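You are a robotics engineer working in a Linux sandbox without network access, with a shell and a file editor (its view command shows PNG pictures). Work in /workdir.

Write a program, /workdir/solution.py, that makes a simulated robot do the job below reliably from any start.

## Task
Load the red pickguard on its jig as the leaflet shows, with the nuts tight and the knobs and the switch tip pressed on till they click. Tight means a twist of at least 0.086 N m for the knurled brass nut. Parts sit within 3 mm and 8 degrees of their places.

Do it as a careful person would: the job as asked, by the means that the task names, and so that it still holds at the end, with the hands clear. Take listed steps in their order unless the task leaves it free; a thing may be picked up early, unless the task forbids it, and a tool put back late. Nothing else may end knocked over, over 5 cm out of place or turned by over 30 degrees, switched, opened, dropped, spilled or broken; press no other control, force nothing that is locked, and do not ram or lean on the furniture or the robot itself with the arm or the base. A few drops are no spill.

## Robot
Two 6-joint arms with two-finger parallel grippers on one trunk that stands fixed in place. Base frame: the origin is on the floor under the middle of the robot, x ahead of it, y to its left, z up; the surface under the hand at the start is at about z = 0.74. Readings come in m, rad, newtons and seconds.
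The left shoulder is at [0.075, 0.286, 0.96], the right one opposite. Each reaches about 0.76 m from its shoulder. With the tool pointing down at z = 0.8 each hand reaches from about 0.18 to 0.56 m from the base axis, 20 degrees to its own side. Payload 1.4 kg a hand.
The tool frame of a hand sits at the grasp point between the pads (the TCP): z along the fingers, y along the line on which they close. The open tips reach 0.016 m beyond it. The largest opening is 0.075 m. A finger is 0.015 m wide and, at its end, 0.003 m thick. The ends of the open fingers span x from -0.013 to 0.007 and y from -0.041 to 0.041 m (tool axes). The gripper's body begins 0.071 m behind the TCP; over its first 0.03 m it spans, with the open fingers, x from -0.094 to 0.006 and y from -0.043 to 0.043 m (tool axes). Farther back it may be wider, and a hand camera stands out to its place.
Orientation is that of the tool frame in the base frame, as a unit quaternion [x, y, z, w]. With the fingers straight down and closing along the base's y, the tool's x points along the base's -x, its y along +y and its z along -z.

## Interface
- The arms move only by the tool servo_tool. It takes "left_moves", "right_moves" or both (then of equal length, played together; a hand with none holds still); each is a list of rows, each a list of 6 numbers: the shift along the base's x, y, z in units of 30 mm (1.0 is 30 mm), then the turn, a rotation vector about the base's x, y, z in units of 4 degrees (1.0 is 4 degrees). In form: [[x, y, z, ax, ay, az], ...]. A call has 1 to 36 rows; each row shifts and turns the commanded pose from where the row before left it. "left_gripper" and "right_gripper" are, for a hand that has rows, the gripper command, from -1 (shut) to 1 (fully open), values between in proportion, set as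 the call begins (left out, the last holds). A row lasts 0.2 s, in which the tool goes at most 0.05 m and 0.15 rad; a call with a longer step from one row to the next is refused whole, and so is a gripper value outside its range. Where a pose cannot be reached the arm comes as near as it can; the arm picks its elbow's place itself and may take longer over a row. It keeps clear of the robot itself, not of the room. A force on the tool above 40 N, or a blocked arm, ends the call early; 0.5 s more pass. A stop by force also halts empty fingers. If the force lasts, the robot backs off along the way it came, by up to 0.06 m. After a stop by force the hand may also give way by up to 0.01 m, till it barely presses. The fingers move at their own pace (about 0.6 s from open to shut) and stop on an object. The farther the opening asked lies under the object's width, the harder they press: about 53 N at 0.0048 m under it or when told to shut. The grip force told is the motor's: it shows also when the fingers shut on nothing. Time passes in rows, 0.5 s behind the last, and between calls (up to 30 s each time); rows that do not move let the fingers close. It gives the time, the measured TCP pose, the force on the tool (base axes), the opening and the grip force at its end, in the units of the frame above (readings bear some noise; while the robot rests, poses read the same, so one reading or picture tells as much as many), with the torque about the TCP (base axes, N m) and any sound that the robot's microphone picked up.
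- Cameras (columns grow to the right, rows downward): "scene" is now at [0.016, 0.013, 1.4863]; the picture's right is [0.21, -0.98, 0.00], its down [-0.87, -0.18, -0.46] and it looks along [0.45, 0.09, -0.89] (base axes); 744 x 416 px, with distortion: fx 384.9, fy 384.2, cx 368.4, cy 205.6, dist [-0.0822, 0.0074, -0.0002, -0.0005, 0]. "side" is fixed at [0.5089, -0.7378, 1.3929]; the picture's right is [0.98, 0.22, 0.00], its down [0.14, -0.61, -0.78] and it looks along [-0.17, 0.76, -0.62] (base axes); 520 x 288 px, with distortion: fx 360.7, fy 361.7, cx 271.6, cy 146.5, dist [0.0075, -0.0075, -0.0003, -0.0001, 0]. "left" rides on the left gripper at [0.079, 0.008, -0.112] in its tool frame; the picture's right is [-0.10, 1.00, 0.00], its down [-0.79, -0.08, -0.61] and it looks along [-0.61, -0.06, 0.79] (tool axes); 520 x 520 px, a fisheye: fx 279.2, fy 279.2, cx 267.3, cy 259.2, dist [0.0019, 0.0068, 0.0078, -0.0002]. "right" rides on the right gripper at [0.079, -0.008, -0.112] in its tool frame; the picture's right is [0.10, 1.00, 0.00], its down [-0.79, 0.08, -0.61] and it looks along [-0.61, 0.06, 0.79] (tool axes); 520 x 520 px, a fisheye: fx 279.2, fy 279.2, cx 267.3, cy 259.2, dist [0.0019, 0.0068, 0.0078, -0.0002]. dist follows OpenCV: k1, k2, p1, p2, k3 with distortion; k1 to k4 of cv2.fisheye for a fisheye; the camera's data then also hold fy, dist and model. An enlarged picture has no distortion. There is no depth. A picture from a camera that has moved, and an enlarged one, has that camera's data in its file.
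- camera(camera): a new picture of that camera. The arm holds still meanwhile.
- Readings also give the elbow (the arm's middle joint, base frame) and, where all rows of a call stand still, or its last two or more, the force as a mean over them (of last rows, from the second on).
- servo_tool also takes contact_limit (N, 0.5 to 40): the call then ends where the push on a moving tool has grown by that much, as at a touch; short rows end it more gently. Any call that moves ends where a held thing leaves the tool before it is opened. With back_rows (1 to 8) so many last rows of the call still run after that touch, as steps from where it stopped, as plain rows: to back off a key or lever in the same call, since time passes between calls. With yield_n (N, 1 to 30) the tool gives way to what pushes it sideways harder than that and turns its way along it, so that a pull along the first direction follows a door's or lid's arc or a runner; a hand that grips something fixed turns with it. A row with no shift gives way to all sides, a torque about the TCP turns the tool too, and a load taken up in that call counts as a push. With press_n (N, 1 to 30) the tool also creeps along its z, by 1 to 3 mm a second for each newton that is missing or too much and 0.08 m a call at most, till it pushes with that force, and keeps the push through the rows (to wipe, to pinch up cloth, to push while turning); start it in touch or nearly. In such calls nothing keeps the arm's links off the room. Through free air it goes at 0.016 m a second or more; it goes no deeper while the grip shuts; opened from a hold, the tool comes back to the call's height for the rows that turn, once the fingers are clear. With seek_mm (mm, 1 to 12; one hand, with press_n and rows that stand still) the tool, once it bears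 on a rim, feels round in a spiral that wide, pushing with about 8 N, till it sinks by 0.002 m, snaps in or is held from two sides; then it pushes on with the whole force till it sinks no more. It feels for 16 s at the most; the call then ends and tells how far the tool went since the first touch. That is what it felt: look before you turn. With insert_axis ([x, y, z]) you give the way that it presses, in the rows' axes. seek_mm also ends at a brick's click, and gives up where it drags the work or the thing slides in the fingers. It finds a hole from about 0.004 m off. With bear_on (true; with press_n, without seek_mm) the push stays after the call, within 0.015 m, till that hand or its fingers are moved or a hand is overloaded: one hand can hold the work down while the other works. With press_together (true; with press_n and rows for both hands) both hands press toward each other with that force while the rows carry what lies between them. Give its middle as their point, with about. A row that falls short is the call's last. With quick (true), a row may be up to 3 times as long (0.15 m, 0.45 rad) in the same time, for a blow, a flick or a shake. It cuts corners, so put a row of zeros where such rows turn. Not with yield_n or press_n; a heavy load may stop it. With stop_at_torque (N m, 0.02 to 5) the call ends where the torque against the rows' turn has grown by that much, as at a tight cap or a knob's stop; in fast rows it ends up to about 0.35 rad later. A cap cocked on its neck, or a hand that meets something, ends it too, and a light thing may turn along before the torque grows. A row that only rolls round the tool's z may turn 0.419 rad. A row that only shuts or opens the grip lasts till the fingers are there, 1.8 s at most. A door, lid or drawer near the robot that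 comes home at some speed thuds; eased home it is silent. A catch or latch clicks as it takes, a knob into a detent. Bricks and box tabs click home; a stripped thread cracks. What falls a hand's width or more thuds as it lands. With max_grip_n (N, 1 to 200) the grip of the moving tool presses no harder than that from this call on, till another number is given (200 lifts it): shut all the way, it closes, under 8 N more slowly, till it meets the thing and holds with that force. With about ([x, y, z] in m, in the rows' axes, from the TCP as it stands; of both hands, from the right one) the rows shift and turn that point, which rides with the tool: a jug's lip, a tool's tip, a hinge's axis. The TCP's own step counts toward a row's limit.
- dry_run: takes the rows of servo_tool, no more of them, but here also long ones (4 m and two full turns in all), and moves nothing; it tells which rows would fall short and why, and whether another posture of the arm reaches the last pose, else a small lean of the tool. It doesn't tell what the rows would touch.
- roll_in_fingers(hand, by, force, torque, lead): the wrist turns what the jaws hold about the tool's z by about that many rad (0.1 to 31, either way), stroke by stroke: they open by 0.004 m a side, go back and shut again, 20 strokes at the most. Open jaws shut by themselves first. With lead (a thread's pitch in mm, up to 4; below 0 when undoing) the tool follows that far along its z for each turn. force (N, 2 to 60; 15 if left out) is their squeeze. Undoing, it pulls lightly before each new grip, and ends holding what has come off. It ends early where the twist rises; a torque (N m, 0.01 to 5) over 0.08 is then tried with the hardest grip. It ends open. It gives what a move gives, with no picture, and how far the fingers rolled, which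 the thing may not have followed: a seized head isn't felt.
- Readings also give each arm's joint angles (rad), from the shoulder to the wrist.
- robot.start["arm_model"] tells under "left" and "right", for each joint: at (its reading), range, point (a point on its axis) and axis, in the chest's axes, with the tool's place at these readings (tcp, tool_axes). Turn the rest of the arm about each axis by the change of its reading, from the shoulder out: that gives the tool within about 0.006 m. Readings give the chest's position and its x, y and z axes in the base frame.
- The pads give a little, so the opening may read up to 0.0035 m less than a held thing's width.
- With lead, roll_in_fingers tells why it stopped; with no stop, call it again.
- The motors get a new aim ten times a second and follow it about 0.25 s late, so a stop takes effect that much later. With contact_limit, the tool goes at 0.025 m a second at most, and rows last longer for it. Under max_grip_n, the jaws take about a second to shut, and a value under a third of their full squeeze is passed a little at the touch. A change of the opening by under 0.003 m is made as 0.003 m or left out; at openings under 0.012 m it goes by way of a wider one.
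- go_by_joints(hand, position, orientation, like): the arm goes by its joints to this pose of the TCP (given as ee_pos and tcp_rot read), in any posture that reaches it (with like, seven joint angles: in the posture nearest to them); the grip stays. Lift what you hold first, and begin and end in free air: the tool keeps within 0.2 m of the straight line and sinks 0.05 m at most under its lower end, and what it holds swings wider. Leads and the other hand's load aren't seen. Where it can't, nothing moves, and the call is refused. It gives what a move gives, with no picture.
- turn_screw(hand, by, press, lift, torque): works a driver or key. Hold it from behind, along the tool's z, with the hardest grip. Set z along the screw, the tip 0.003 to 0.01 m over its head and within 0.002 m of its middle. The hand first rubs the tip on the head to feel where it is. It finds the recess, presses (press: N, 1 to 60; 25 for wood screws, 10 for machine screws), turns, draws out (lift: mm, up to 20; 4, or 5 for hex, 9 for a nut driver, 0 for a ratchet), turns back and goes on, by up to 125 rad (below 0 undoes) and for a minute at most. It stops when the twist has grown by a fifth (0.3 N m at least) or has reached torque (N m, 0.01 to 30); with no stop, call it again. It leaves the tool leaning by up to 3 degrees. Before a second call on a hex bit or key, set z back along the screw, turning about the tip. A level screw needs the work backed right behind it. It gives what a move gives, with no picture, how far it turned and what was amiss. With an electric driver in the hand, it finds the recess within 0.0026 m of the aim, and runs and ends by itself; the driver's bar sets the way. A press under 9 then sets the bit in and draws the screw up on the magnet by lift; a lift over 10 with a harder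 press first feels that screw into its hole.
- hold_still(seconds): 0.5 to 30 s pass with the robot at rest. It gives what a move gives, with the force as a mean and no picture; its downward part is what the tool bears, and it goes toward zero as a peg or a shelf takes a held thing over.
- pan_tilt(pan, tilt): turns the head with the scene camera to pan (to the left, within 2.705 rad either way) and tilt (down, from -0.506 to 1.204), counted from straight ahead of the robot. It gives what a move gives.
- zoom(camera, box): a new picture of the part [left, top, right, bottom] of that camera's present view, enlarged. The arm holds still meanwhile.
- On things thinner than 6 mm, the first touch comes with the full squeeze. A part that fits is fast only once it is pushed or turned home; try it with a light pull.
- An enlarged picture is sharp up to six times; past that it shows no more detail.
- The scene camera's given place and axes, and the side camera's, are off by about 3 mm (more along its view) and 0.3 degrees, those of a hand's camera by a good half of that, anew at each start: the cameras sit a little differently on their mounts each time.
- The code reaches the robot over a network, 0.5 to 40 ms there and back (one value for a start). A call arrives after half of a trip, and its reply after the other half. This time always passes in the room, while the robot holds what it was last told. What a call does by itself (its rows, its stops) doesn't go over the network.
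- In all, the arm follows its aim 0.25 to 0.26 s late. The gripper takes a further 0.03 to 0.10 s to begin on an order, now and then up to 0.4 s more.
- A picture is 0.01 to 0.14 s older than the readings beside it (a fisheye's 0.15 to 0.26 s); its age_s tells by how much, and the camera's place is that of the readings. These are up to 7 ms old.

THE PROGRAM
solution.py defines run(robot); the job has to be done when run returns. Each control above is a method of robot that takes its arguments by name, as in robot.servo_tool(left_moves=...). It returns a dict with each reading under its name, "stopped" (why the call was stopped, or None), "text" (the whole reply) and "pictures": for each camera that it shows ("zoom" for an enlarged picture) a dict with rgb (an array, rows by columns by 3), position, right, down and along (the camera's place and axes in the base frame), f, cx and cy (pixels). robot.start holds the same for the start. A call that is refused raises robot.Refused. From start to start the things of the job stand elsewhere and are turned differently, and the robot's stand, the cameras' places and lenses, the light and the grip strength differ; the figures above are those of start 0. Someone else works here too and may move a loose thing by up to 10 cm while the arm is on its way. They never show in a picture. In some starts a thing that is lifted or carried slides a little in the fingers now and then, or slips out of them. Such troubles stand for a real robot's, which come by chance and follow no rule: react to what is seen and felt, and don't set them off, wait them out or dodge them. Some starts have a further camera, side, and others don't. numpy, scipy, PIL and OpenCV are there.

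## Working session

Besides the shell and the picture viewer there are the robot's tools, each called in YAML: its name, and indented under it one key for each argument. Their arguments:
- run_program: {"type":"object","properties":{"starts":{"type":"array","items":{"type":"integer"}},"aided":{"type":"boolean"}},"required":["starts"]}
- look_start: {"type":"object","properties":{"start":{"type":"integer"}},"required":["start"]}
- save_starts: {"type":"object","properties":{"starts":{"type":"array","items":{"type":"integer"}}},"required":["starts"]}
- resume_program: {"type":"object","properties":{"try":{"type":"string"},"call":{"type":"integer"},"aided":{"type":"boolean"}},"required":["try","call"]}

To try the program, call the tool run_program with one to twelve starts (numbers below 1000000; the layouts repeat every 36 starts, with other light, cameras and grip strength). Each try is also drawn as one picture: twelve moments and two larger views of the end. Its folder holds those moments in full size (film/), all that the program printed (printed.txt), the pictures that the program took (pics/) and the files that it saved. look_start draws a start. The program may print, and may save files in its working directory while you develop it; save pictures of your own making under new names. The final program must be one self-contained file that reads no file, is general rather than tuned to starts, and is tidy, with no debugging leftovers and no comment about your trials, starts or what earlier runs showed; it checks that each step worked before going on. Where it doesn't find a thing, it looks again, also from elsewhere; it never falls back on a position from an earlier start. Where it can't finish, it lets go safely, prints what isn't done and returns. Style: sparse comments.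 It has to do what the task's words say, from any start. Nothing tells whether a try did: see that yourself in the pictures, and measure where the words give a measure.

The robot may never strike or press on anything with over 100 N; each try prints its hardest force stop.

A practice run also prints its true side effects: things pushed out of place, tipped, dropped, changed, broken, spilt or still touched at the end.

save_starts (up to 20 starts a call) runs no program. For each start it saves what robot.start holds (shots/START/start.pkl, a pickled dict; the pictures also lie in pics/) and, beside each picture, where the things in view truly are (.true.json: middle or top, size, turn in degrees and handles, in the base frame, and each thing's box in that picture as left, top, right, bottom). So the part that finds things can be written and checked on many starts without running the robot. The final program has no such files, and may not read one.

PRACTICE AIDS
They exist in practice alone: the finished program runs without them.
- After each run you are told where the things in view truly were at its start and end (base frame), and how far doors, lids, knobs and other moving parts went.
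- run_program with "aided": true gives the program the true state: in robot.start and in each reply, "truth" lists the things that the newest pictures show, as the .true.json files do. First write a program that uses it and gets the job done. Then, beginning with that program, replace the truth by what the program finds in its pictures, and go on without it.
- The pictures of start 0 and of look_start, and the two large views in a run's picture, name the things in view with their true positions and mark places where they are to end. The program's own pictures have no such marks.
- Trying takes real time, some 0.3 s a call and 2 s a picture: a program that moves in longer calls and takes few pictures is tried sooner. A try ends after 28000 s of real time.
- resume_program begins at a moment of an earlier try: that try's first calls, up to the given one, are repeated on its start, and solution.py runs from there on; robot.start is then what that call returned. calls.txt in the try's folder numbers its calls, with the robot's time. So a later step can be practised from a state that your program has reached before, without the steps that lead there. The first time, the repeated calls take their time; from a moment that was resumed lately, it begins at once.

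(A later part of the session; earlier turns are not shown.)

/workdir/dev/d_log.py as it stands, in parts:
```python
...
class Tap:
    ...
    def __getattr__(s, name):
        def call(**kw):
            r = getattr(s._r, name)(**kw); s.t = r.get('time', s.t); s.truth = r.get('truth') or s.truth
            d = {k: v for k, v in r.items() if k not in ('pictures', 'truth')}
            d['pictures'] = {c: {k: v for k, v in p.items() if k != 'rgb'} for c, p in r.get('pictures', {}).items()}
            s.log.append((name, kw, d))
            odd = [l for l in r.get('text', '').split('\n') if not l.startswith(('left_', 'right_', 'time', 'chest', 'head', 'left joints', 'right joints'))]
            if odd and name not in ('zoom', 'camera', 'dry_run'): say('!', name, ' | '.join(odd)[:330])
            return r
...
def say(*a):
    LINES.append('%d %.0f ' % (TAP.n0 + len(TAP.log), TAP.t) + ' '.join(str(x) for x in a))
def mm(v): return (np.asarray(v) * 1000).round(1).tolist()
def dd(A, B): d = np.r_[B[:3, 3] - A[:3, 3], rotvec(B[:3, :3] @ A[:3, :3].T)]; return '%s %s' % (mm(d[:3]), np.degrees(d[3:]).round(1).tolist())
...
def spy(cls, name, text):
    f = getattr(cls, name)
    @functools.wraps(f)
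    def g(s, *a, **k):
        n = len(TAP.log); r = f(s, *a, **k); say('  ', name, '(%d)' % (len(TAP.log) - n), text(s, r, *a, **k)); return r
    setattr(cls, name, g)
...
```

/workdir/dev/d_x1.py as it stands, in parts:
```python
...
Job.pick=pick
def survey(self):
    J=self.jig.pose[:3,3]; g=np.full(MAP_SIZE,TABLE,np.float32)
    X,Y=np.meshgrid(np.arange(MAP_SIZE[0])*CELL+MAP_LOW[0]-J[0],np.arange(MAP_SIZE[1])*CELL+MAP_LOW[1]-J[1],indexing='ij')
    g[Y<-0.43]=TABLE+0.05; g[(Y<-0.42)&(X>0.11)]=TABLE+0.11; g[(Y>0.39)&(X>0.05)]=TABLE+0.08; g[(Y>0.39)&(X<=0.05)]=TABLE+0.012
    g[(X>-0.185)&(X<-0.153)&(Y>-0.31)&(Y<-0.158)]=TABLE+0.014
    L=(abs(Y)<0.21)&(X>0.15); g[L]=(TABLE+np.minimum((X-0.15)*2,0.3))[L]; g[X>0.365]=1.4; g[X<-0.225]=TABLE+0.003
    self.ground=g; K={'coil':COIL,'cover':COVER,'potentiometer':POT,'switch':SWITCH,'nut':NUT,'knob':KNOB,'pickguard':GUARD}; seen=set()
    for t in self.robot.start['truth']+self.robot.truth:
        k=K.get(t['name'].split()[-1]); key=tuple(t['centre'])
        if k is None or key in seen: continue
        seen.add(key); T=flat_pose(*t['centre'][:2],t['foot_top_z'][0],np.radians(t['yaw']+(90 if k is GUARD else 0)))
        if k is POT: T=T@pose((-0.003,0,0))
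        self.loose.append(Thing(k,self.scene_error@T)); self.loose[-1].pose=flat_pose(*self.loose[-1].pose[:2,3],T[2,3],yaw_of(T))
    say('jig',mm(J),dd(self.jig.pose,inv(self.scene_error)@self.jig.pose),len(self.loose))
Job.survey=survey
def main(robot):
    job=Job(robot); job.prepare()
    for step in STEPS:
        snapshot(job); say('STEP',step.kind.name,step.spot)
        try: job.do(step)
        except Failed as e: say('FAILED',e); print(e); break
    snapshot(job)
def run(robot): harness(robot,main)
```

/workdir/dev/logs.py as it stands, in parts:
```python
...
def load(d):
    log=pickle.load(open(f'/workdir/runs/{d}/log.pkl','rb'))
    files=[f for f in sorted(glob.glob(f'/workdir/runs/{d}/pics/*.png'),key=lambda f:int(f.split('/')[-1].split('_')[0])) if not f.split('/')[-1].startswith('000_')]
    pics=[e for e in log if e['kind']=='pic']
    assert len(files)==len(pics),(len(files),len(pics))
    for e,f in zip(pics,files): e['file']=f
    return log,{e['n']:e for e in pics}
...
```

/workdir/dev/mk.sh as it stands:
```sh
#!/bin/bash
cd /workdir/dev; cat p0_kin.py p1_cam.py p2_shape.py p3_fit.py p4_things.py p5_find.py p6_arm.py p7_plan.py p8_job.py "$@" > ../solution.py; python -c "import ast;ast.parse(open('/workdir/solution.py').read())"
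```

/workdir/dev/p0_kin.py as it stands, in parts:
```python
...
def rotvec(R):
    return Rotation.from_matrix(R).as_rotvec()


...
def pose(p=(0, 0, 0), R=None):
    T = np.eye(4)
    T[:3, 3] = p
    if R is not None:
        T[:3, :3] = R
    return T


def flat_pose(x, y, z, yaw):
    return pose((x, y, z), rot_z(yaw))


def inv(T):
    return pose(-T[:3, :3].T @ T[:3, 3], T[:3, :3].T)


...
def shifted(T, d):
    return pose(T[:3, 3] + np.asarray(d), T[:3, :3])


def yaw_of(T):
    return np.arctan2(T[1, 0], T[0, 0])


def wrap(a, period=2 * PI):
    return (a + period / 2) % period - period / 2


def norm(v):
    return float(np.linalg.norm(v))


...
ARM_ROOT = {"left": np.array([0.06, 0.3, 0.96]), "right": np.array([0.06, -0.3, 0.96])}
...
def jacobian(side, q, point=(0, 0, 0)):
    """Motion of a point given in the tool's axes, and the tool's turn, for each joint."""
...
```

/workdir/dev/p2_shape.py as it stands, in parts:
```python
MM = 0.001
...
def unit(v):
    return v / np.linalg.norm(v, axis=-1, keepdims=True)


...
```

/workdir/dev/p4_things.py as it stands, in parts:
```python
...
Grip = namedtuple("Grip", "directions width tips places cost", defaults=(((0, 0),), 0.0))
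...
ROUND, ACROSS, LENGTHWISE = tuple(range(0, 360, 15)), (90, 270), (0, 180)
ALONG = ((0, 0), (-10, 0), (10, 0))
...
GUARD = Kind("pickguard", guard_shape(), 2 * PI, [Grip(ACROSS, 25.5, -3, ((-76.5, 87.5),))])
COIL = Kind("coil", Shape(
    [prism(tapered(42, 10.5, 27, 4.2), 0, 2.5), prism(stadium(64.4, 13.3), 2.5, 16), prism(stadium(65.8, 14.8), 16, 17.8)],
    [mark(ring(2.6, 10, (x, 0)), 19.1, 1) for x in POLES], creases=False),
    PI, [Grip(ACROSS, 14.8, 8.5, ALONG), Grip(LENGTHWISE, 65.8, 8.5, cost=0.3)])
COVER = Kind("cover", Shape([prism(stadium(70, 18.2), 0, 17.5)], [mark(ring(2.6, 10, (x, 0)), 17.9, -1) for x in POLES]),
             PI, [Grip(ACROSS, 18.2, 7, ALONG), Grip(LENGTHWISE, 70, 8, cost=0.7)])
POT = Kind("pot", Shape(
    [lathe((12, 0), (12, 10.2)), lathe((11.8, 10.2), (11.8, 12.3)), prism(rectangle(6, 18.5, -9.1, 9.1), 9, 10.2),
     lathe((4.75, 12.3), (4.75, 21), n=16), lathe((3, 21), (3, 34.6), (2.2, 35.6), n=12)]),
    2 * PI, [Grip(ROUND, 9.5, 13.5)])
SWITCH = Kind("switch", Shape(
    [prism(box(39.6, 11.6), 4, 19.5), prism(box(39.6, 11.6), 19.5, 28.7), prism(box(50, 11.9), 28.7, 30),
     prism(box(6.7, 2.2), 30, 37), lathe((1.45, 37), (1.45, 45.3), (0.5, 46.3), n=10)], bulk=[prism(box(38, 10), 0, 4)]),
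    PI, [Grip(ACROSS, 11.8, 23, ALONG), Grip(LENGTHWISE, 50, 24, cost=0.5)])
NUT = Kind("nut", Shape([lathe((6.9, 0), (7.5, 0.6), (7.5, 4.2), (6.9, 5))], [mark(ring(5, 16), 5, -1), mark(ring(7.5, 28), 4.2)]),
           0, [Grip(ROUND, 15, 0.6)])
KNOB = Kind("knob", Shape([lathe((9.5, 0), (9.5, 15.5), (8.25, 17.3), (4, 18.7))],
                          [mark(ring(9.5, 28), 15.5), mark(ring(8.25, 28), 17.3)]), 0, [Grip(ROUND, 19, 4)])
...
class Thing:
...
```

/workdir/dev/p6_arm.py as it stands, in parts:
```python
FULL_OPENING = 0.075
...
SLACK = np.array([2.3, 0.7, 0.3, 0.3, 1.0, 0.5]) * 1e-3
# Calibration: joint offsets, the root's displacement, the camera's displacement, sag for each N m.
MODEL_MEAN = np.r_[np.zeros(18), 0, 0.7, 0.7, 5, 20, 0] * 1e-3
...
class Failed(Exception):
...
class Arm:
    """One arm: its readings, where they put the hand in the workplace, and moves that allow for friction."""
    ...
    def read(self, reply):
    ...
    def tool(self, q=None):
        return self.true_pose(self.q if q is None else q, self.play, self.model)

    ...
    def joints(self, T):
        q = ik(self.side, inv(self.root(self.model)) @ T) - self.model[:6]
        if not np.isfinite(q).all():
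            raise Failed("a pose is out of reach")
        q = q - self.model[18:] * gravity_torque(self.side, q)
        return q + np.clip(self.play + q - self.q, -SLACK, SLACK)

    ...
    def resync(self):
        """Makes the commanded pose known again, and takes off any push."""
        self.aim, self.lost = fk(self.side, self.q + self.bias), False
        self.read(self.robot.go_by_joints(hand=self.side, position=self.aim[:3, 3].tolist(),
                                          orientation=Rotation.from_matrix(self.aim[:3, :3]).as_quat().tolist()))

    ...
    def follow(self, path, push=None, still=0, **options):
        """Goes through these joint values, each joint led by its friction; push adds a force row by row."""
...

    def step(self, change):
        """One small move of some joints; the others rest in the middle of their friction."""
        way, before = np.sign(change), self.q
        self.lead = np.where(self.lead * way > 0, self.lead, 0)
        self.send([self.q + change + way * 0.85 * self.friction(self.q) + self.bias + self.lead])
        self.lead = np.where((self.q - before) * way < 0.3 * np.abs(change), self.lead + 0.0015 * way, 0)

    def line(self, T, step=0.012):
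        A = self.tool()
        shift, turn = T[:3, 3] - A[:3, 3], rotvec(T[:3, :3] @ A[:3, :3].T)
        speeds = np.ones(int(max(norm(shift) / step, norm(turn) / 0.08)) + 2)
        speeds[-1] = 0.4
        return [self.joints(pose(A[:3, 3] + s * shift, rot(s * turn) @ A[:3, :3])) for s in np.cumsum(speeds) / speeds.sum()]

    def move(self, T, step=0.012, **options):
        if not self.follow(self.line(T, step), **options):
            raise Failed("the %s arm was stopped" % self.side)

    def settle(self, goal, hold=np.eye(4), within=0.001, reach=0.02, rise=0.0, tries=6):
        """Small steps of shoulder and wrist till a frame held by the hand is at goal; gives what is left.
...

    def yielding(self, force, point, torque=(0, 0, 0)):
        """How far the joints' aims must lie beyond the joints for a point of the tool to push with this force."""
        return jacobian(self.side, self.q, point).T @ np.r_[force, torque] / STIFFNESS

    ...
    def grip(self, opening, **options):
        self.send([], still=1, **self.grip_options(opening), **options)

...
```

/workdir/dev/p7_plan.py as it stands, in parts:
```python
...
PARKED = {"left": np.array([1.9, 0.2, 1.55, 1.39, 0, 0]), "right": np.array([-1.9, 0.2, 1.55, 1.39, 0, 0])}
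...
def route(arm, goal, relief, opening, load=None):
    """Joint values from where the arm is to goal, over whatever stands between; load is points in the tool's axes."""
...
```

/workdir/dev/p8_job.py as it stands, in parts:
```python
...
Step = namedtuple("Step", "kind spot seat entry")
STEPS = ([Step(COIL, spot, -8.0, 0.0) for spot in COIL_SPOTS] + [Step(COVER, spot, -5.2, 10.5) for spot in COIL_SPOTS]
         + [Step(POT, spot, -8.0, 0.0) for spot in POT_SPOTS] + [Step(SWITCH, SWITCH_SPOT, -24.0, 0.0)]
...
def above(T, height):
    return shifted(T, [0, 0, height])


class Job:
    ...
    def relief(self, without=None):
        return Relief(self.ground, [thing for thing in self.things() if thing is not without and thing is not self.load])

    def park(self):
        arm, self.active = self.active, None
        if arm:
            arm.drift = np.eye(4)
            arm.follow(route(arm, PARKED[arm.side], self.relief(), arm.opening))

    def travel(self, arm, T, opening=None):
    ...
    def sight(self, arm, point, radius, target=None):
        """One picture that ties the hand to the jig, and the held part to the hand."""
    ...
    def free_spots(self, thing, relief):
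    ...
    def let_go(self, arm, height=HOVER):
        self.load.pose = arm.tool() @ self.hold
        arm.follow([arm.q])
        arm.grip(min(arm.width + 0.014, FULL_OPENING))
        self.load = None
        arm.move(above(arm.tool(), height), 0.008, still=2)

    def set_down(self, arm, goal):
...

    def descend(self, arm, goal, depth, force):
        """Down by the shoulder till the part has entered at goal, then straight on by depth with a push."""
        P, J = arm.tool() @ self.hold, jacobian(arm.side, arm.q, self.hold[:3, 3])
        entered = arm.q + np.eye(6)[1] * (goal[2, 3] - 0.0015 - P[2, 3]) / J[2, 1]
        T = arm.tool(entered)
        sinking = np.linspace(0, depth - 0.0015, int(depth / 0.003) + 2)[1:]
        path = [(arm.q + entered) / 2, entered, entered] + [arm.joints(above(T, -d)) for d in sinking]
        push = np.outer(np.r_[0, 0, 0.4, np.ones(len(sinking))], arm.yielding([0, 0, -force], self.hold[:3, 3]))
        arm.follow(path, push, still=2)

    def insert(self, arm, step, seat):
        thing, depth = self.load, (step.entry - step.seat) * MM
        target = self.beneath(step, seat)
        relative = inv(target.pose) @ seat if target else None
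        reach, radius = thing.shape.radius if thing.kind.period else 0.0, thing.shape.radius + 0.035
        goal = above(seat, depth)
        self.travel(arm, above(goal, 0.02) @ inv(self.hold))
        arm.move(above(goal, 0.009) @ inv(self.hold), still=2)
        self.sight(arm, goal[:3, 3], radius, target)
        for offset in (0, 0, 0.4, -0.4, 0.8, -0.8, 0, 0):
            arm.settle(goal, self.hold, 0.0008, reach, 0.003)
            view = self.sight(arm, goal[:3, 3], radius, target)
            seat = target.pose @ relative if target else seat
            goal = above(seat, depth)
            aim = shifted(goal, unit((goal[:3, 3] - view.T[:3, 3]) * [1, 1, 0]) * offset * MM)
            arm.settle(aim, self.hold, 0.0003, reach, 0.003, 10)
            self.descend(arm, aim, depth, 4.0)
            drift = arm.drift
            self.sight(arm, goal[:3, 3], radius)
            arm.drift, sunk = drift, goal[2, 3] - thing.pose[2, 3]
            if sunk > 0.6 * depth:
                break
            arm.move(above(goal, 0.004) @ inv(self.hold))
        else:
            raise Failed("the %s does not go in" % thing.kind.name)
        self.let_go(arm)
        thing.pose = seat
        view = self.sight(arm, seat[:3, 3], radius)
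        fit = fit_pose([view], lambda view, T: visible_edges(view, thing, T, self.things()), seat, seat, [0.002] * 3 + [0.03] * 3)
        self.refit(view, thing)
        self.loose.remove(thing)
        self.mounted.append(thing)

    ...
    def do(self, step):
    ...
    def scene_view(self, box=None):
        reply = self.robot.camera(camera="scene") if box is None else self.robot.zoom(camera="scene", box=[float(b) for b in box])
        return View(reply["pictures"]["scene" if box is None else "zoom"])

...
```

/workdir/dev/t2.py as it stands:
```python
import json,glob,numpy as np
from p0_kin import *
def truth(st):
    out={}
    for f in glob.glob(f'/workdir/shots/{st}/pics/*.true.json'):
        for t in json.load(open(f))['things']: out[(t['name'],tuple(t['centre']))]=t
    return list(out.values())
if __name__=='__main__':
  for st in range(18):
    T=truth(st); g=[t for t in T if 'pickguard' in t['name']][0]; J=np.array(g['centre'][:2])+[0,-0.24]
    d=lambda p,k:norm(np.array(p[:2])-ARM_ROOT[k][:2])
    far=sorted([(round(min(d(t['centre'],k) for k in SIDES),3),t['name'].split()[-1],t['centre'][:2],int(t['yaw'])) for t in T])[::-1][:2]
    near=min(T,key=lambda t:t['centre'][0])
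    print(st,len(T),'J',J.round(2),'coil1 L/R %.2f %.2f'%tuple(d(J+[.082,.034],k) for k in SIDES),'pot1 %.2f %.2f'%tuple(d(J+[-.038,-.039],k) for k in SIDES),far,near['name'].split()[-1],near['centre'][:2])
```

```bash
cd /workdir && echo S6; sed -n '/STEP/,$p' runs/016_start6/trace.txt | cut -c1-130 | grep -v 'fit fit_mounted' | head -70; echo S12; tail -8 runs/016_start12/trace.txt | cut -c1-400; echo S10; tail -14 runs/016_start10/trace.txt | cut -c1-300
```

```text
S6
48 125 STEP coil (82, 34, 90)
48 125 PICK coil left [459.9, -121.0, 740.0] w 65.8 lean 32 final
52 146    fit see_loose sup 0.56 n 238 [0.6, -1.5, -1.0] [-0.1, -0.1, -0.5]
53 147    move (1) [-0.3, -0.7, 0.7] [-0.0, 0.1, 0.0]
53 147    settle (0) err 0.8 at [-0.3, -0.7, 0.7] [-0.0, 0.1, 0.0]
55 148    fit see_loose sup 0.57 n 240 [-0.1, -0.4, 0.0] [-0.1, -0.0, -0.1]
55 148    settle (0) err 0.5 at [-0.5, -0.0, -0.0] [0.1, 0.2, 0.2]
56 149    move (1) [0.2, -0.3, 1.2] [0.1, -0.0, -0.1]
57 150    move (1) [-0.1, -0.2, -0.4] [-0.1, -0.0, 0.1]
57 150    settle (0) err 0.2 at [-0.1, -0.2, -0.4] [-0.1, -0.0, 0.1]
58 152    grip (1) 63.5
59 153    move (1) [-2.1, 1.9, -1.7] [0.7, 0.6, -0.0]
60 153    fit see_held sup 0.58 n 213 [-0.7, -0.2, -0.0] [-1.2, -0.5, -0.0]
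62 160    move (1) [-1.8, 0.4, -1.3] [0.1, 0.6, -0.1]
63 160    fit see_held sup 0.59 n 214 [-0.7, -0.2, -0.2] [0.1, -0.4, 0.0]
63 160    sight (1) part-point [-3.6, -0.1, 7.0] -0.3
65 161    settle (2) err 0.8 at [-0.1, -0.4, 1.8] [0.2, -0.2, -0.0]
67 162    fit see_held sup 0.57 n 213 [-0.1, -0.1, 0.2] [0.1, -0.3, 0.0]
67 162    sight (2) part-point [0.2, -0.3, 1.7] -0.1
75 168    settle (8) err 0.2 at [0.6, -0.5, 2.1] [0.1, -0.5, -0.1]
76 170    descend (1) at [-3.0, -0.1, -4.3] [0.1, 0.5, -0.1] F [-1.3, 0.6, 8.2]
77 170    fit see_held sup 0.60 n 170 [-0.0, -0.1, -0.1] [-0.0, -0.2, -0.1]
77 170    sight (1) part-point [-1.9, 0.3, -1.2] -0.2
78 171    move (1) [-2.2, 2.1, -2.0] [0.4, 0.8, 0.0]
80 172    settle (2) err 0.5 at [0.3, -0.1, 2.1] [-0.2, 0.2, -0.2]
82 173    fit see_held sup 0.60 n 213 [-0.1, -0.0, 0.3] [-0.1, -0.1, -0.1]
82 173    sight (2) part-point [-0.1, -0.2, 2.4] -0.5
85 175    settle (3) err 0.2 at [1.2, -0.4, 2.7] [-0.6, 0.1, -0.1]
86 178    descend (1) at [-1.2, 1.1, -3.9] [-0.2, 0.7, -0.0] F [-1.5, 0.7, 8.9]
87 178    fit see_held sup 0.61 n 171 [-0.1, 0.1, -0.1] [-0.0, -0.1, 0.0]
87 178    sight (1) part-point [-1.0, 0.5, -0.9] -0.2
88 179    move (1) [-1.7, 1.5, -3.3] [0.4, 0.7, -0.0]
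94 183    settle (6) err 0.6 at [0.6, 0.3, 1.9] [-0.4, 0.3, -0.4]
96 184    fit see_held sup 0.57 n 216 [-0.2, -0.1, -0.2] [-0.0, 0.0, -0.0]
96 184    sight (2) part-point [0.2, -0.0, 1.7] -0.5
101 188    settle (5) err 0.2 at [0.8, -0.5, 2.8] [-0.5, 0.4, -0.3]
102 190    descend (1) at [-2.9, 1.0, -4.3] [-0.0, 1.4, -0.3] F [-0.8, 0.7, 6.4]
103 190    fit see_held sup 0.59 n 173 [0.0, 0.1, 0.2] [0.0, -0.1, 0.1]
103 190    sight (1) part-point [-1.3, 0.7, -1.0] -0.3
104 191    move (1) [0.2, 0.3, -4.1] [0.1, 0.4, 0.0]
110 195    settle (6) err 0.9 at [0.2, 0.3, 2.1] [0.2, 0.6, 0.1]
112 196    fit see_held sup 0.57 n 216 [-0.0, 0.1, 0.0] [-0.0, 0.0, -0.2]
112 196    sight (2) part-point [0.1, 1.2, 2.2] -0.2
114 197    settle (2) err 0.2 at [0.7, -0.2, 2.2] [-0.2, 0.6, -0.0]
115 199    descend (1) at [-1.8, 0.6, -4.1] [0.0, 1.3, -0.1] F [-1.0, 1.4, 7.0]
116 199    fit see_held sup 0.61 n 173 [-0.1, -0.1, -0.0] [0.0, -0.0, 0.0]
116 199    sight (1) part-point [-1.1, 0.2, -0.9] -0.1
117 200    move (1) [-0.7, 0.9, -3.6] [0.3, 0.4, -0.1]
123 205    settle (6) err 0.3 at [0.3, -0.1, 1.4] [-0.1, 0.3, -0.4]
125 205    fit see_held sup 0.52 n 214 [0.1, -0.0, 0.3] [-0.0, -0.0, -0.1]
125 205    sight (2) part-point [0.4, -0.6, 1.0] -0.6
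133 212    settle (8) err 0.2 at [0.8, -0.3, 3.0] [-0.1, -0.0, 0.0]
134 214    descend (1) at [-4.1, 0.9, -4.5] [0.1, 1.2, -0.1] F [-2.1, -0.3, 9.3]
135 214    fit see_held sup 0.59 n 171 [-0.1, -0.1, 0.0] [0.1, 0.0, 0.1]
135 214    sight (1) part-point [-2.0, 1.7, -0.7] -0.1
136 215    move (1) [-1.5, 1.4, -3.9] [0.2, 0.3, -0.2]
138 216    settle (2) err 0.7 at [0.2, 0.2, 1.8] [-0.2, -0.2, -0.2]
140 217    fit see_held sup 0.58 n 215 [-0.0, 0.0, -0.2] [-0.1, -0.0, 0.0]
140 217    sight (2) part-point [0.2, 0.0, 2.2] -0.4
150 224    settle (10) err 1.9 at [-1.5, 0.0, 1.2] [-0.3, 0.2, -0.3]
151 226    descend (1) at [-2.7, 0.4, -4.2] [-0.2, 0.6, -0.6] F [-1.7, -0.5, 8.4]
152 226    fit see_held sup 0.60 n 172 [-0.1, -0.0, 0.1] [0.0, 0.0, -0.1]
152 226    sight (1) part-point [-2.5, 0.8, -0.8] -0.7
153 228    move (1) [-3.5, 1.9, -2.5] [0.3, 0.8, -0.2]
154 228    settle (1) err 0.5 at [0.2, -0.2, 1.9] [-0.2, -0.1, -0.3]
156 229    fit see_held sup 0.57 n 215 [-0.1, 0.2, 0.1] [0.0, 0.0, -0.0]
156 229    sight (2) part-point [0.2, 0.2, 2.3] -0.5
159 231    settle (3) err 0.1 at [0.7, -0.4, 2.2] [-0.6, -0.1, -0.2]
160 233    descend (1) at [-1.8, 0.8, -3.7] [-0.2, 0.6, -0.2] F [-1.8, 0.8, 9.6]
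161 233    fit see_held sup 0.61 n 173 [-0.1, -0.2, -0.1] [-0.1, 0.0, 0.1]
S12
80 189    move (1) [-1.6, -0.4, -1.9] [-0.1, 0.4, 0.0]
82 190    settle (2) err 0.6 at [-0.5, 0.2, -0.5] [-0.0, 0.2, 0.1]
83 191    grip (1) 12.7
84 193    move (1) [-0.8, 0.0, -2.3] [-0.1, 0.2, 0.1]
85 193    fit see_held sup 0.65 n 162 [0.4, 0.2, 0.2] [0.5, -0.0, 0.1]
86 195 ! servo_tool stopped in row 7 (right hand): the held thing left the tool; the commanded pose is now the measured one
86 195 FAILED the right arm was stopped on its way
86 195 real 182 cpu 14
S10
368 509 ! servo_tool stops so far: 1, the hardest at 48 N
369 517 ! servo_tool stops so far: 1, the hardest at 48 N
370 519 ! servo_tool stops so far: 1, the hardest at 48 N
371 519    fit see_loose sup 0.45 n 147 [-0.1, 0.3, 0.2] [0.0, -0.0, -0.7]
372 520 ! servo_tool stops so far: 1, the hardest at 48 N
372 520    move (1) [3.0, 0.7, 1.0] [-0.3, -0.2, -0.1]
373 521 ! servo_tool stops so far: 1, the hardest at 48 N
373 521    move (1) [-0.8, 1.3, -0.4] [-0.1, -0.1, -0.1]
374 522 ! servo_tool stops so far: 1, the hardest at 48 N
374 522    settle (1) err 0.5 at [0.4, 0.3, -0.8] [-0.3, -0.4, -0.2]
375 523 ! servo_tool stops so far: 1, the hardest at 48 N
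375 523    grip (1) 21.8
375 523 FAILED the fingers did not close on the pot
375 523 real 615 cpu 23
```

```bash
cd /workdir && for s in 3 10 12; do echo S$s; sed -n '/STEP/,$p' runs/016_start$s/trace.txt | grep -A3 -E 'descend|PICK|fit insert' | grep -E 'descend|PICK|sight|fit insert' | cut -c1-110; done
```

```text
S3
52 119 PICK coil right [536.0, -152.8, 740.0] w 65.8 lean 50 final
88 158    descend (1) at [-2.4, -1.7, -3.1] [-0.3, 0.4, 0.1] F [-2.3, -1.1, 7.7]
89 158    sight (1) part-point [-1.2, -0.6, -0.2] -0.1
109 174    descend (1) at [0.3, -1.9, -2.7] [0.1, -0.7, 0.1] F [-2.1, -1.7, 7.2]
110 174    sight (1) part-point [-0.3, 0.3, 0.1] -0.1
128 188    descend (1) at [0.5, -0.7, -9.4] [-0.5, -0.7, -0.1] F [-0.8, -0.2, 6.6]
129 188    sight (1) part-point [1.4, -0.2, -8.5] -0.3
133 192    fit insert sup 0.56 n 140 [-0.2, -0.2, -0.3] [0.1, -0.3, -0.2]
133 192 PICK coil right [594.0, -141.8, 740.0] w 65.8 lean 32 final
165 225    descend (1) at [-1.0, -2.8, -2.6] [-0.0, -2.1, 0.1] F [-2.2, -1.4, 7.5]
166 225    sight (1) part-point [-1.1, -1.5, -0.3] 0.1
186 241    descend (1) at [-0.3, -0.8, -9.1] [0.7, -0.9, 0.1] F [-0.4, -0.6, 4.0]
187 241    sight (1) part-point [0.3, -0.1, -7.7] -0.0
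191 244    fit insert sup 0.67 n 139 [-0.2, -0.3, 0.1] [0.1, -0.9, -0.5]
S10
48 124 PICK coil left [419.9, -51.0, 740.0] w 14.8 lean 12 final
81 174    descend (1) at [-0.5, 0.5, -9.0] [0.0, 1.7, 0.1] F [0.9, -1.1, 6.4]
82 174    sight (1) part-point [-0.5, 0.2, -8.2] 0.1
86 178    fit insert sup 0.56 n 133 [-0.2, 0.4, -0.7] [0.8, 0.3, -0.2]
86 178 PICK coil left [532.9, -27.0, 740.0] w 14.8 lean 32 final
108 207    descend (1) at [-1.4, 1.1, -2.7] [0.4, 0.4, -0.1] F [-0.6, 0.1, 8.5]
109 207    sight (1) part-point [-0.6, 0.7, -1.1] -0.1
128 221    descend (1) at [-0.3, 1.1, -2.9] [0.7, 0.8, 0.1] F [-1.1, 0.5, 6.9]
129 221    sight (1) part-point [0.2, 0.7, -1.5] 0.1
138 229    descend (1) at [-0.6, 0.3, -8.9] [-0.3, 0.3, -0.4] F [0.3, -0.2, 4.4]
139 229    sight (1) part-point [-0.6, -1.1, -8.8] -0.4
143 237    fit insert sup 0.57 n 117 [-0.5, -0.5, -0.6] [-0.1, -0.1, -0.4]
143 237 PICK coil right [680.9, -147.0, 740.0] w 65.8 lean 50 via [438.6, -104.1]
170 276 PICK coil left [439.7, -103.9, 740.0] w 14.8 lean 22 final
191 310    descend (1) at [-0.8, 0.1, -9.0] [0.3, 0.6, -0.1] F [0.7, 1.0, 5.2]
192 310    sight (1) part-point [-0.8, -0.5, -8.7] -0.2
196 314    fit insert sup 0.59 n 136 [-0.4, 0.1, -0.4] [-0.2, 0.0, -0.2]
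196 314 PICK cover left [325.9, -167.0, 740.0] w 18.2 lean -22 final
217 348    descend (1) at [-0.9, 0.7, -14.4] [-0.9, 0.2, 0.0] F [0.0, 0.4, 4.0]
218 348    sight (1) part-point [-0.7, -0.2, -13.3] 0.2
222 352    fit insert sup 0.72 n 132 [0.2, 0.1, 2.1] [-0.8, -0.1, -0.3]
222 352 PICK cover left [348.9, -23.0, 740.0] w 18.2 lean -0 final
252 392    descend (1) at [2.1, -1.4, 0.3] [-1.1, 0.7, -0.1] F [-1.5, 1.7, 12.4]
253 392    sight (1) part-point [2.8, -1.2, 2.5] 0.0
268 404    descend (1) at [-0.6, 0.3, -12.8] [0.3, 1.6, 0.2] F [-0.4, 1.4, 7.3]
269 404    sight (1) part-point [-0.9, -1.1, -12.1] 0.4
273 408    fit insert sup 0.71 n 150 [-0.3, -0.9, 2.9] [-1.5, -0.4, 0.2]
273 408 PICK cover right [478.9, -181.0, 740.0] w 18.2 lean 32 final
308 453    descend (1) at [1.1, 0.1, -2.2] [-1.5, -0.3, -0.7] F [-0.4, -1.1, 10.2]
309 453    sight (1) part-point [1.4, 0.9, 0.6] -1.0
325 466    descend (1) at [2.1, 2.5, -1.9] [-0.9, -0.0, -0.4] F [-1.2, -2.4, 10.5]
326 466    sight (1) part-point [2.6, 3.0, 1.1] -0.5
345 482    descend (1) at [2.4, 1.7, -1.0] [-0.7, -0.4, -0.6] F [-1.6, -3.3, 11.3]
346 482    sight (1) part-point [2.6, 3.2, 1.3] -0.7
361 495    descend (1) at [0.0, -2.9, -14.2] [-3.9, 1.8, -0.2] F [-0.7, -1.4, 7.0]
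362 495    sight (1) part-point [0.0, -2.3, -12.9] 0.1
366 498    fit insert sup 0.71 n 148 [0.5, -1.2, 1.5] [-0.6, -0.3, 0.1]
366 498 PICK pot left [237.7, 182.9, 740.0] w 9.5 lean -0 final
S12
49 126 PICK coil left [387.9, -142.0, 740.0] w 14.8 lean 32 final
69 165    descend (1) at [-0.2, 1.1, -9.3] [0.3, 0.6, 0.1] F [-0.1, 0.6, 4.9]
70 165    sight (1) part-point [-0.4, -0.4, -8.6] -0.2
74 168    fit insert sup 0.63 n 134 [-0.3, -0.4, -0.9] [-0.6, -0.1, 0.1]
74 168 PICK coil right [509.9, -143.0, 740.0] w 14.8 lean 22 final
```

```bash
cd /workdir/dev && grep -n '!' ../runs/016_start10/trace.txt | head -5 | cut -c1-400; python -c "
from t2 import truth
seen=set()
for t in truth(10):
    if t['name'] not in seen: seen.add(t['name']); print({k:v for k,v in t.items() if k not in ('box','handles')})"; python fake.py 016_start10 4 400 197 209 218 222 253 309 326 366
```

```text
115:144 240 ! servo_tool stops so far: 1, the hardest at 48 N | stopped in row 7 (left hand): the force on the tool passed its limit at 48 N (the readings are from after the stop); the commanded pose is now the measured one
116:145 248 ! servo_tool stops so far: 1, the hardest at 48 N
117:146 251 ! servo_tool stops so far: 1, the hardest at 48 N
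119:148 252 ! servo_tool stops so far: 1, the hardest at 48 N
121:149 253 ! servo_tool stops so far: 1, the hardest at 48 N
{'name': 'red pickguard', 'centre': [0.425, 0.381, 0.763], 'size': [0.202, 0.278, 0.002], 'yaw': -80.0, 'tilt': 0, 'foot_top_z': [0.762, 0.764]}
{'name': 'bare single coil', 'centre': [0.681, -0.147, 0.749], 'size': [0.084, 0.021, 0.019], 'yaw': 119.0, 'tilt': 0, 'foot_top_z': [0.74, 0.759]}
{'name': 'cream coil cover', 'centre': [0.349, -0.023, 0.749], 'size': [0.07, 0.019, 0.018], 'yaw': -91.0, 'tilt': 0, 'foot_top_z': [0.74, 0.758]}
{'name': 'new potentiometer', 'centre': [0.235, 0.182, 0.758], 'size': [0.03, 0.024, 0.036], 'yaw': -163.0, 'tilt': 0, 'foot_top_z': [0.74, 0.776]}
{'name': 'green blade switch', 'centre': [0.225, 0.262, 0.763], 'size': [0.05, 0.012, 0.046], 'yaw': 119.0, 'tilt': 0, 'foot_top_z': [0.74, 0.786]}
{'name': 'knurled brass nut', 'centre': [0.23, 0.0, 0.742], 'size': [0.015, 0.015, 0.005], 'yaw': 102.0, 'tilt': 0, 'foot_top_z': [0.74, 0.745]}
{'name': 'chrome dome knob', 'centre': [0.237, -0.245, 0.749], 'size': [0.019, 0.019, 0.019], 'yaw': -85.0, 'tilt': 0, 'foot_top_z': [0.74, 0.759]}Traceback (most recent call last):
  File "/workdir/dev/fake.py", line 36, in <module>
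    else: sheet(sys.argv[1],[int(x) for x in sys.argv[4:]],int(sys.argv[2]),int(sys.argv[3]))
          ~~~~~^^^^^^^^^^^^^^^^^^^^^^^^^^^^^^^^^^^^^^^^^^^^^^^^^^^^^^^^^^^^^^^^^^^^^^^^^^^^^^
  File "/workdir/dev/fake.py", line 27, in sheet
    im=cv2.imread(R.pic[c]); k=size/im.shape[1]; im=cv2.resize(im,None,fx=k,fy=k,interpolation=cv2.INTER_AREA if k<1 else cv2.INTER_CUBIC)
                  ~~~~~^^^
KeyError: 197
```

View /workdir/pics/a.png

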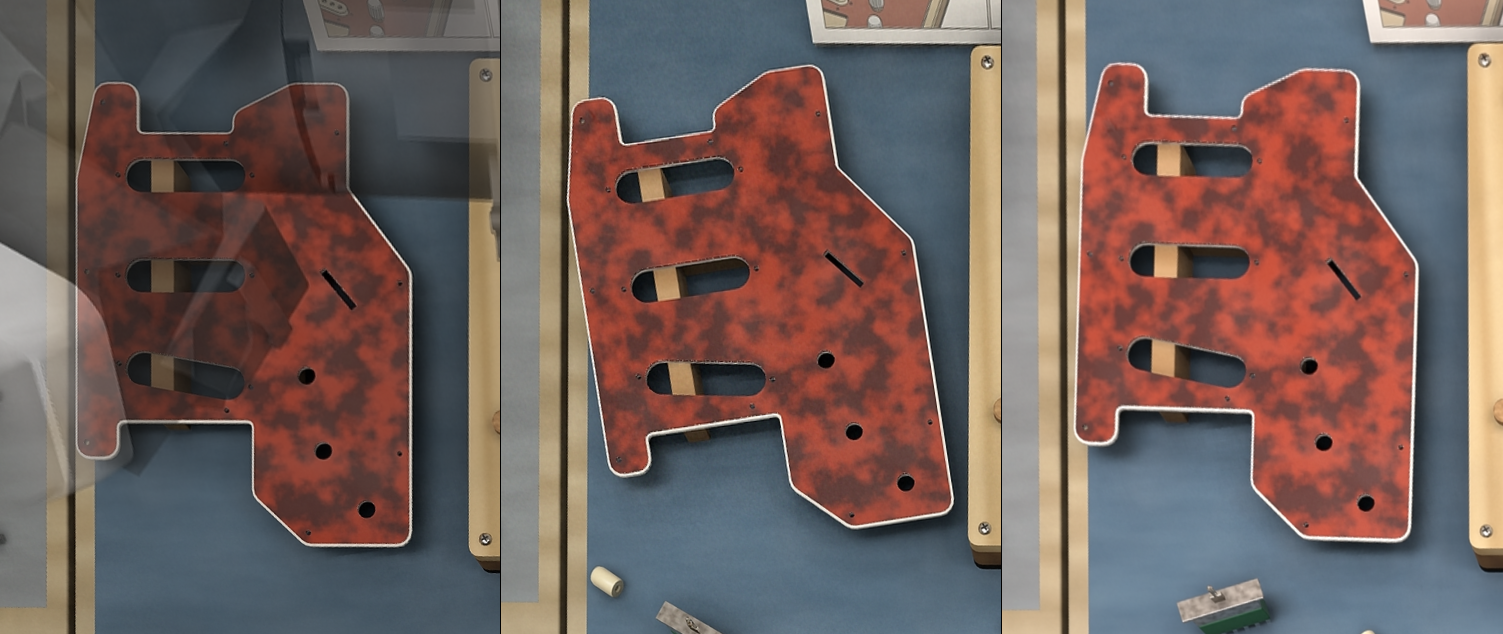

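```bash
cd /workdir/dev && sed -i "s/        im=cv2.imread(R.pic\[c\]);/        c=min(R.pic,key=lambda k:abs(k-c-0.1)); im=cv2.imread(R.pic[c]);/" fake.py && sed -i "s/'left joints', 'right joints'))/'left joints', 'right joints', 'stops so far'))/" d_log.py && python - <<'E'
import pickle,numpy as np
np.set_printoptions(precision=3,suppress=True,linewidth=200)
d=pickle.load(open('../runs/016_start10/log.pkl','rb'))
for i in (140,143,144):
    n,kw,r=d['log'][i]
    if 'left_moves' in kw: print(np.array(kw['left_moves'])[:10])
    print(i+1,n,{k:v for k,v in r.items() if k.startswith('left_')})
E
python fake.py 016_start10 4 400 143 209 218 222 253 309 326 366
```

```text
[[0. 0. 0. 0. 0. 0.]]
141 servo_tool {'left_ee_pos': [0.4475, 0.1719, 0.7856], 'left_tcp_rot': [0.69, 0.666, -0.208, 0.194], 'left_ft_force': [-2.8, -0.5, -1.2], 'left_mean force': [-0.95, -0.23, -1.02], 'left_moment': [-0.01, -0.22, 0.06], 'left_width': 0.0164, 'left_grip_force': 0.1, 'left_joint angles': [0.188, 0.67, 0.0, 1.747, 0.635, 1.0, -1.391], 'left_elbow': [0.241, 0.2659, 1.1669]}
[[-0.012  0.005 -0.681  0.001  0.05  -0.   ]
 [-0.004  0.016  0.451 -0.001 -0.007  0.001]
 [-0.015 -0.008  0.194  0.002  0.008 -0.001]
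 [ 0.073  0.359  0.042  0.175  0.116  0.55 ]
 [ 0.143  0.917  0.183  0.236  0.321  1.43 ]
 [ 0.077  0.917  0.187  0.216  0.326  1.435]
 [ 0.01   0.912  0.19   0.196  0.33   1.44 ]
 [-0.055  0.903  0.193  0.176  0.333  1.444]
 [-0.118  0.889  0.195  0.157  0.335  1.449]
 [-0.18   0.87   0.198  0.138  0.335  1.453]]
144 servo_tool {'left_ee_pos': [0.4476, 0.173, 0.7856], 'left_tcp_rot': [0.678, 0.668, -0.227, 0.209], 'left_ft_force': [-2.5, 0.3, 2.9], 'left_moment': [-0.23, -0.51, 0.21], 'left_width': 0.0164, 'left_grip_force': 0.0, 'left_joint angles': [0.166, 0.679, 0.0, 1.749, 0.63, 0.949, -1.393], 'left_elbow': [0.2432, 0.2698, 1.166]}
145 servo_tool {'left_ee_pos': [0.4471, 0.1725, 0.7857], 'left_tcp_rot': [0.678, 0.668, -0.226, 0.207], 'left_ft_force': [1.2, -2.0, -1.8], 'left_moment': [-0.12, 0.01, 0.09], 'left_width': 0.0164, 'left_grip_force': 0.0, 'left_joint angles': [0.168, 0.677, 0.0, 1.749, 0.632, 0.953, -1.391], 'left_elbow': [0.2429, 0.2688, 1.1659]}
```

View /workdir/pics/a.png

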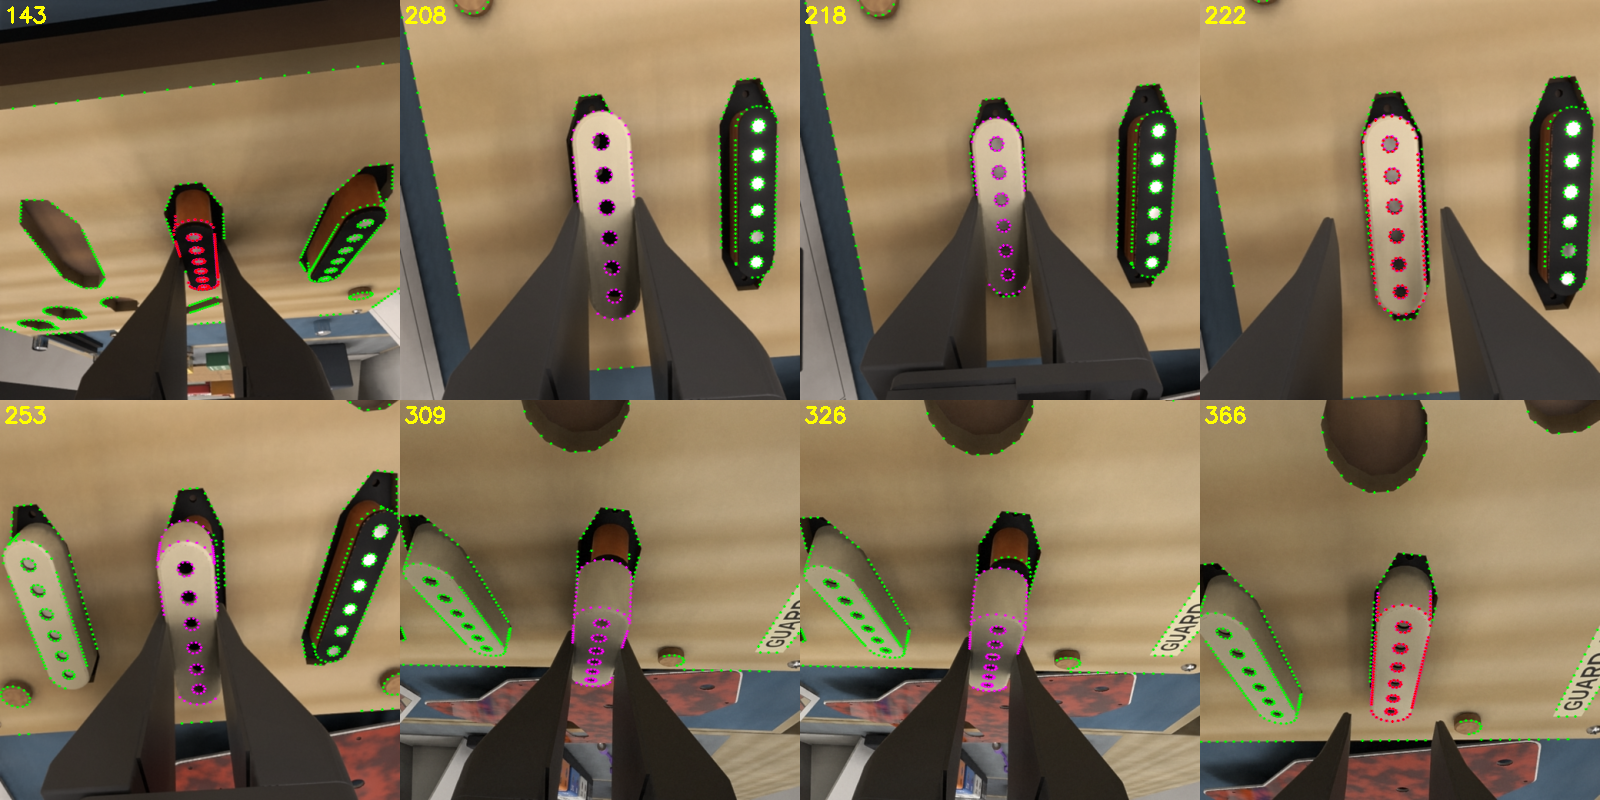

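```bash
cd /workdir/dev && python - <<'E'
import re
s=open('p4_things.py').read()
s=s.replace("Grip(ACROSS, 14.8, 8.5, ALONG), Grip(LENGTHWISE, 65.8, 8.5, cost=0.3)","Grip(ACROSS, 14.8, 10, ALONG), Grip(LENGTHWISE, 65.8, 10, cost=0.3)")
s=s.replace("Grip(ROUND, 9.5, 13.5)","Grip(ROUND, 9.5, 14.8)").replace("Grip(ACROSS, 11.8, 23, ALONG), Grip(LENGTHWISE, 50, 24, cost=0.5)","Grip(ACROSS, 11.8, 24, ALONG), Grip(LENGTHWISE, 50, 25, cost=0.5)")
open('p4_things.py','w').write(s)
s=open('p6_arm.py').read()
s=s.replace("def step(self, change):","def step(self, change, growth=0.0015):")
s=s.replace("self.lead = np.where((self.q - before) * way < 0.3 * np.abs(change), self.lead + 0.0015 * way, 0)","stuck = (self.q - before) * way < 0.3 * np.abs(change)\n        self.lead = np.clip(self.lead + growth * way * stuck, -MOST_LEAD, MOST_LEAD) * np.where(stuck, 1, 0.5)")
s=s.replace("# Calibration: joint","MOST_LEAD = np.array([4, 6, 6, 30, 30, 15]) * 1e-3\n# Calibration: joint")
s=s.replace("""        if not self.follow(self.line(T, step), **options):
""","""        if not self.follow(self.line(T, step), **options) or norm((self.tool() - T)[:3, 3]) > 0.012:
""")
s=s.replace("    def yielding(self",'''    def feel(self, goal, hold, reach, sink, tries=12):
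        """Lowers a held frame lightly onto goal's level and slides it toward goal; tells whether it sank in."""
        for _ in range(tries):
            P, J = self.tool() @ hold, jacobian(self.side, self.q, hold[:3, 3])
            miss = np.r_[goal[:3, 3] - P[:3, 3], rotvec(goal[:3, :3] @ P[:3, :3].T)[2] * (reach > 0)]
            if miss[2] > sink:
                return True
            miss[:2] -= J[:2, 1] / J[2, 1] * min(miss[2], 0)
            change = np.zeros(6)
            change[3:] = np.linalg.solve(J[[0, 1, 5], 3:], miss[[0, 1, 3]])
            change *= np.abs(change) * [0, 0, 0, 0.25, 0.18, reach] > 0.00015
            change[1] = (miss[2] - sink - 0.001) / J[2, 1]
            self.step(change, 0.003)
        return goal[2, 3] - (self.tool() @ hold)[2, 3] > sink

    def yielding(self''')
open('p6_arm.py','w').write(s)
s=open('p8_job.py').read()
s=s.replace("Step(COVER, spot, -5.2, 10.5)","Step(COVER, spot, -3.2, 11.0)")
s=s.replace("""            arm.follow(route(arm, PARKED[arm.side], self.relief(), arm.opening))
""","""            if not arm.follow(route(arm, PARKED[arm.side], self.relief(), arm.opening)):
                self.active = arm
                raise Failed("the %s arm was stopped on its way" % arm.side)
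""")
s=s.replace("arm.grip(min(arm.width + 0.014, FULL_OPENING))","arm.grip(arm.width + 0.011)")
a=s.index("    def descend("); b=s.index("    def insert(")
s=s[:a]+'''    def descend(self, arm, level, force):
        """Straight down till the part's base is at this level, with a push."""
        T = arm.tool()
        depth = (T @ self.hold)[2, 3] - level
        path = [arm.joints(above(T, -d)) for d in np.linspace(0, depth, int(depth / 0.003) + 3)[1:]]
        arm.follow(path, np.outer(np.linspace(0, 1, len(path)), arm.yielding([0, 0, -force], self.hold[:3, 3])), still=2)

'''+s[b:]
a=s.index("        for offset in (0, 0, 0.4"); b=s.index("        else:\n            raise Failed(\"the %s does not go in")
s=s[:a]+'''        for offset in (0, 0.4, -0.4, 0, 0.8, -0.8, 0, 0):
            arm.settle(goal, self.hold, 0.0008, reach, 0.003)
            view = self.sight(arm, goal[:3, 3], radius, target)
            seat = target.pose @ relative if target else seat
            goal = above(seat, depth)
            aim = shifted(goal, unit((goal[:3, 3] - view.T[:3, 3]) * [1, 1, 0]) * offset * MM)
            arm.settle(aim, self.hold, 0.0004, reach, 0.002, 8)
            if arm.feel(aim, self.hold, reach, 0.002):
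                self.descend(arm, seat[2, 3] - 0.001, 1.5)
                drift = arm.drift
                self.sight(arm, goal[:3, 3], radius)
                arm.drift = drift
                if goal[2, 3] - thing.pose[2, 3] > 0.6 * depth:
                    break
            arm.move(above(goal, 0.005) @ inv(self.hold))
'''+s[b:]
open('p8_job.py','w').write(s)
s=open('d_x1.py').read()
s=re.sub(r"spy\(Job,'descend'.*\n","""spy(Job,'descend',lambda s,r,arm,level,*a:'above %s F %s'%(mm((arm.tool()@s.hold)[2,3]-level),arm.reply[arm.side+'_ft_force']))
_feel=Arm.feel
def feel(s,goal,hold,*a,**k):
    st=Arm.step; T=[]
    def step(s,*a): st(s,*a); T.append('%.1f,%.1f,%.1f'%tuple(((s.tool()@hold)-goal)[:3,3]*1000))
    Arm.step=step
    try: r=_feel(s,goal,hold,*a,**k)
    finally: Arm.step=st
    say('   feel',r,' '.join(T),dd(goal,s.tool()@hold).split('] ')[1]); return r
Arm.feel=feel
""",s)
a=s.index("    self.ground=g;"); b=s.index("    say('jig'")
s=s[:a]+"    self.ground=g; relocate(self,self.robot.start['truth']+self.robot.truth)\n"+s[b:]
s=s.replace("def survey(self):","""def relocate(self,truth):
    K={'coil':COIL,'cover':COVER,'potentiometer':POT,'switch':SWITCH,'nut':NUT,'knob':KNOB,'pickguard':GUARD}; seen=set(); self.loose=[]
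    for t in truth:
        k=K.get(t['name'].split()[-1]); key=tuple(t['centre'])
        if k is None or key in seen or (t['foot_top_z'][0]>0.745 and any(m.kind is k and norm(m.pose[:2,3]-key[:2])<0.008 for m in self.mounted)): continue
        seen.add(key); T=flat_pose(*t['centre'][:2],t['foot_top_z'][0],np.radians(t['yaw']+(90 if k is GUARD else 0)))
        if t['tilt']>5: say('TILTED',t)
        if k is POT: T=T@pose((-0.003,0,0))
        self.loose.append(Thing(k,self.scene_error@T)); self.loose[-1].pose=flat_pose(*self.loose[-1].pose[:2,3],T[2,3],yaw_of(T))
def recover(job):
    arm=job.active
    if arm:
        if job.load and arm.width>0.003:
            job.set_down(arm,job.free_spots(job.load,job.relief())[0]@pose(R=np.eye(3)) if 0 else min(job.free_spots(job.load,job.relief()),key=lambda T:norm(T[:2,3]-ARM_ROOT[arm.side][:2]-[0.33,0])+abs(wrap(yaw_of(T)-yaw_of(arm.tool()@job.hold)))))
        else:
            job.load=None; arm.resync(); arm.grip(arm.width+0.008); arm.move(above(arm.tool(),0.03))
    job.park(); job.scene_view(); relocate(job,job.robot.truth)
def survey(self):""")
s=s.replace("""        try: job.do(step)
        except Failed as e: say('FAILED',e); print(e); break
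""","""        for k in range(3):
            try: job.do(step); break
            except Failed as e:
                say('FAILED',e); print(e)
                if 'out of reach' in str(e) or step.kind is GUARD or k==2: return
                recover(job)
""")
open('d_x1.py','w').write(s)
E
./mk.sh d_log.py d_x1.py
```

```text
(no output)
```

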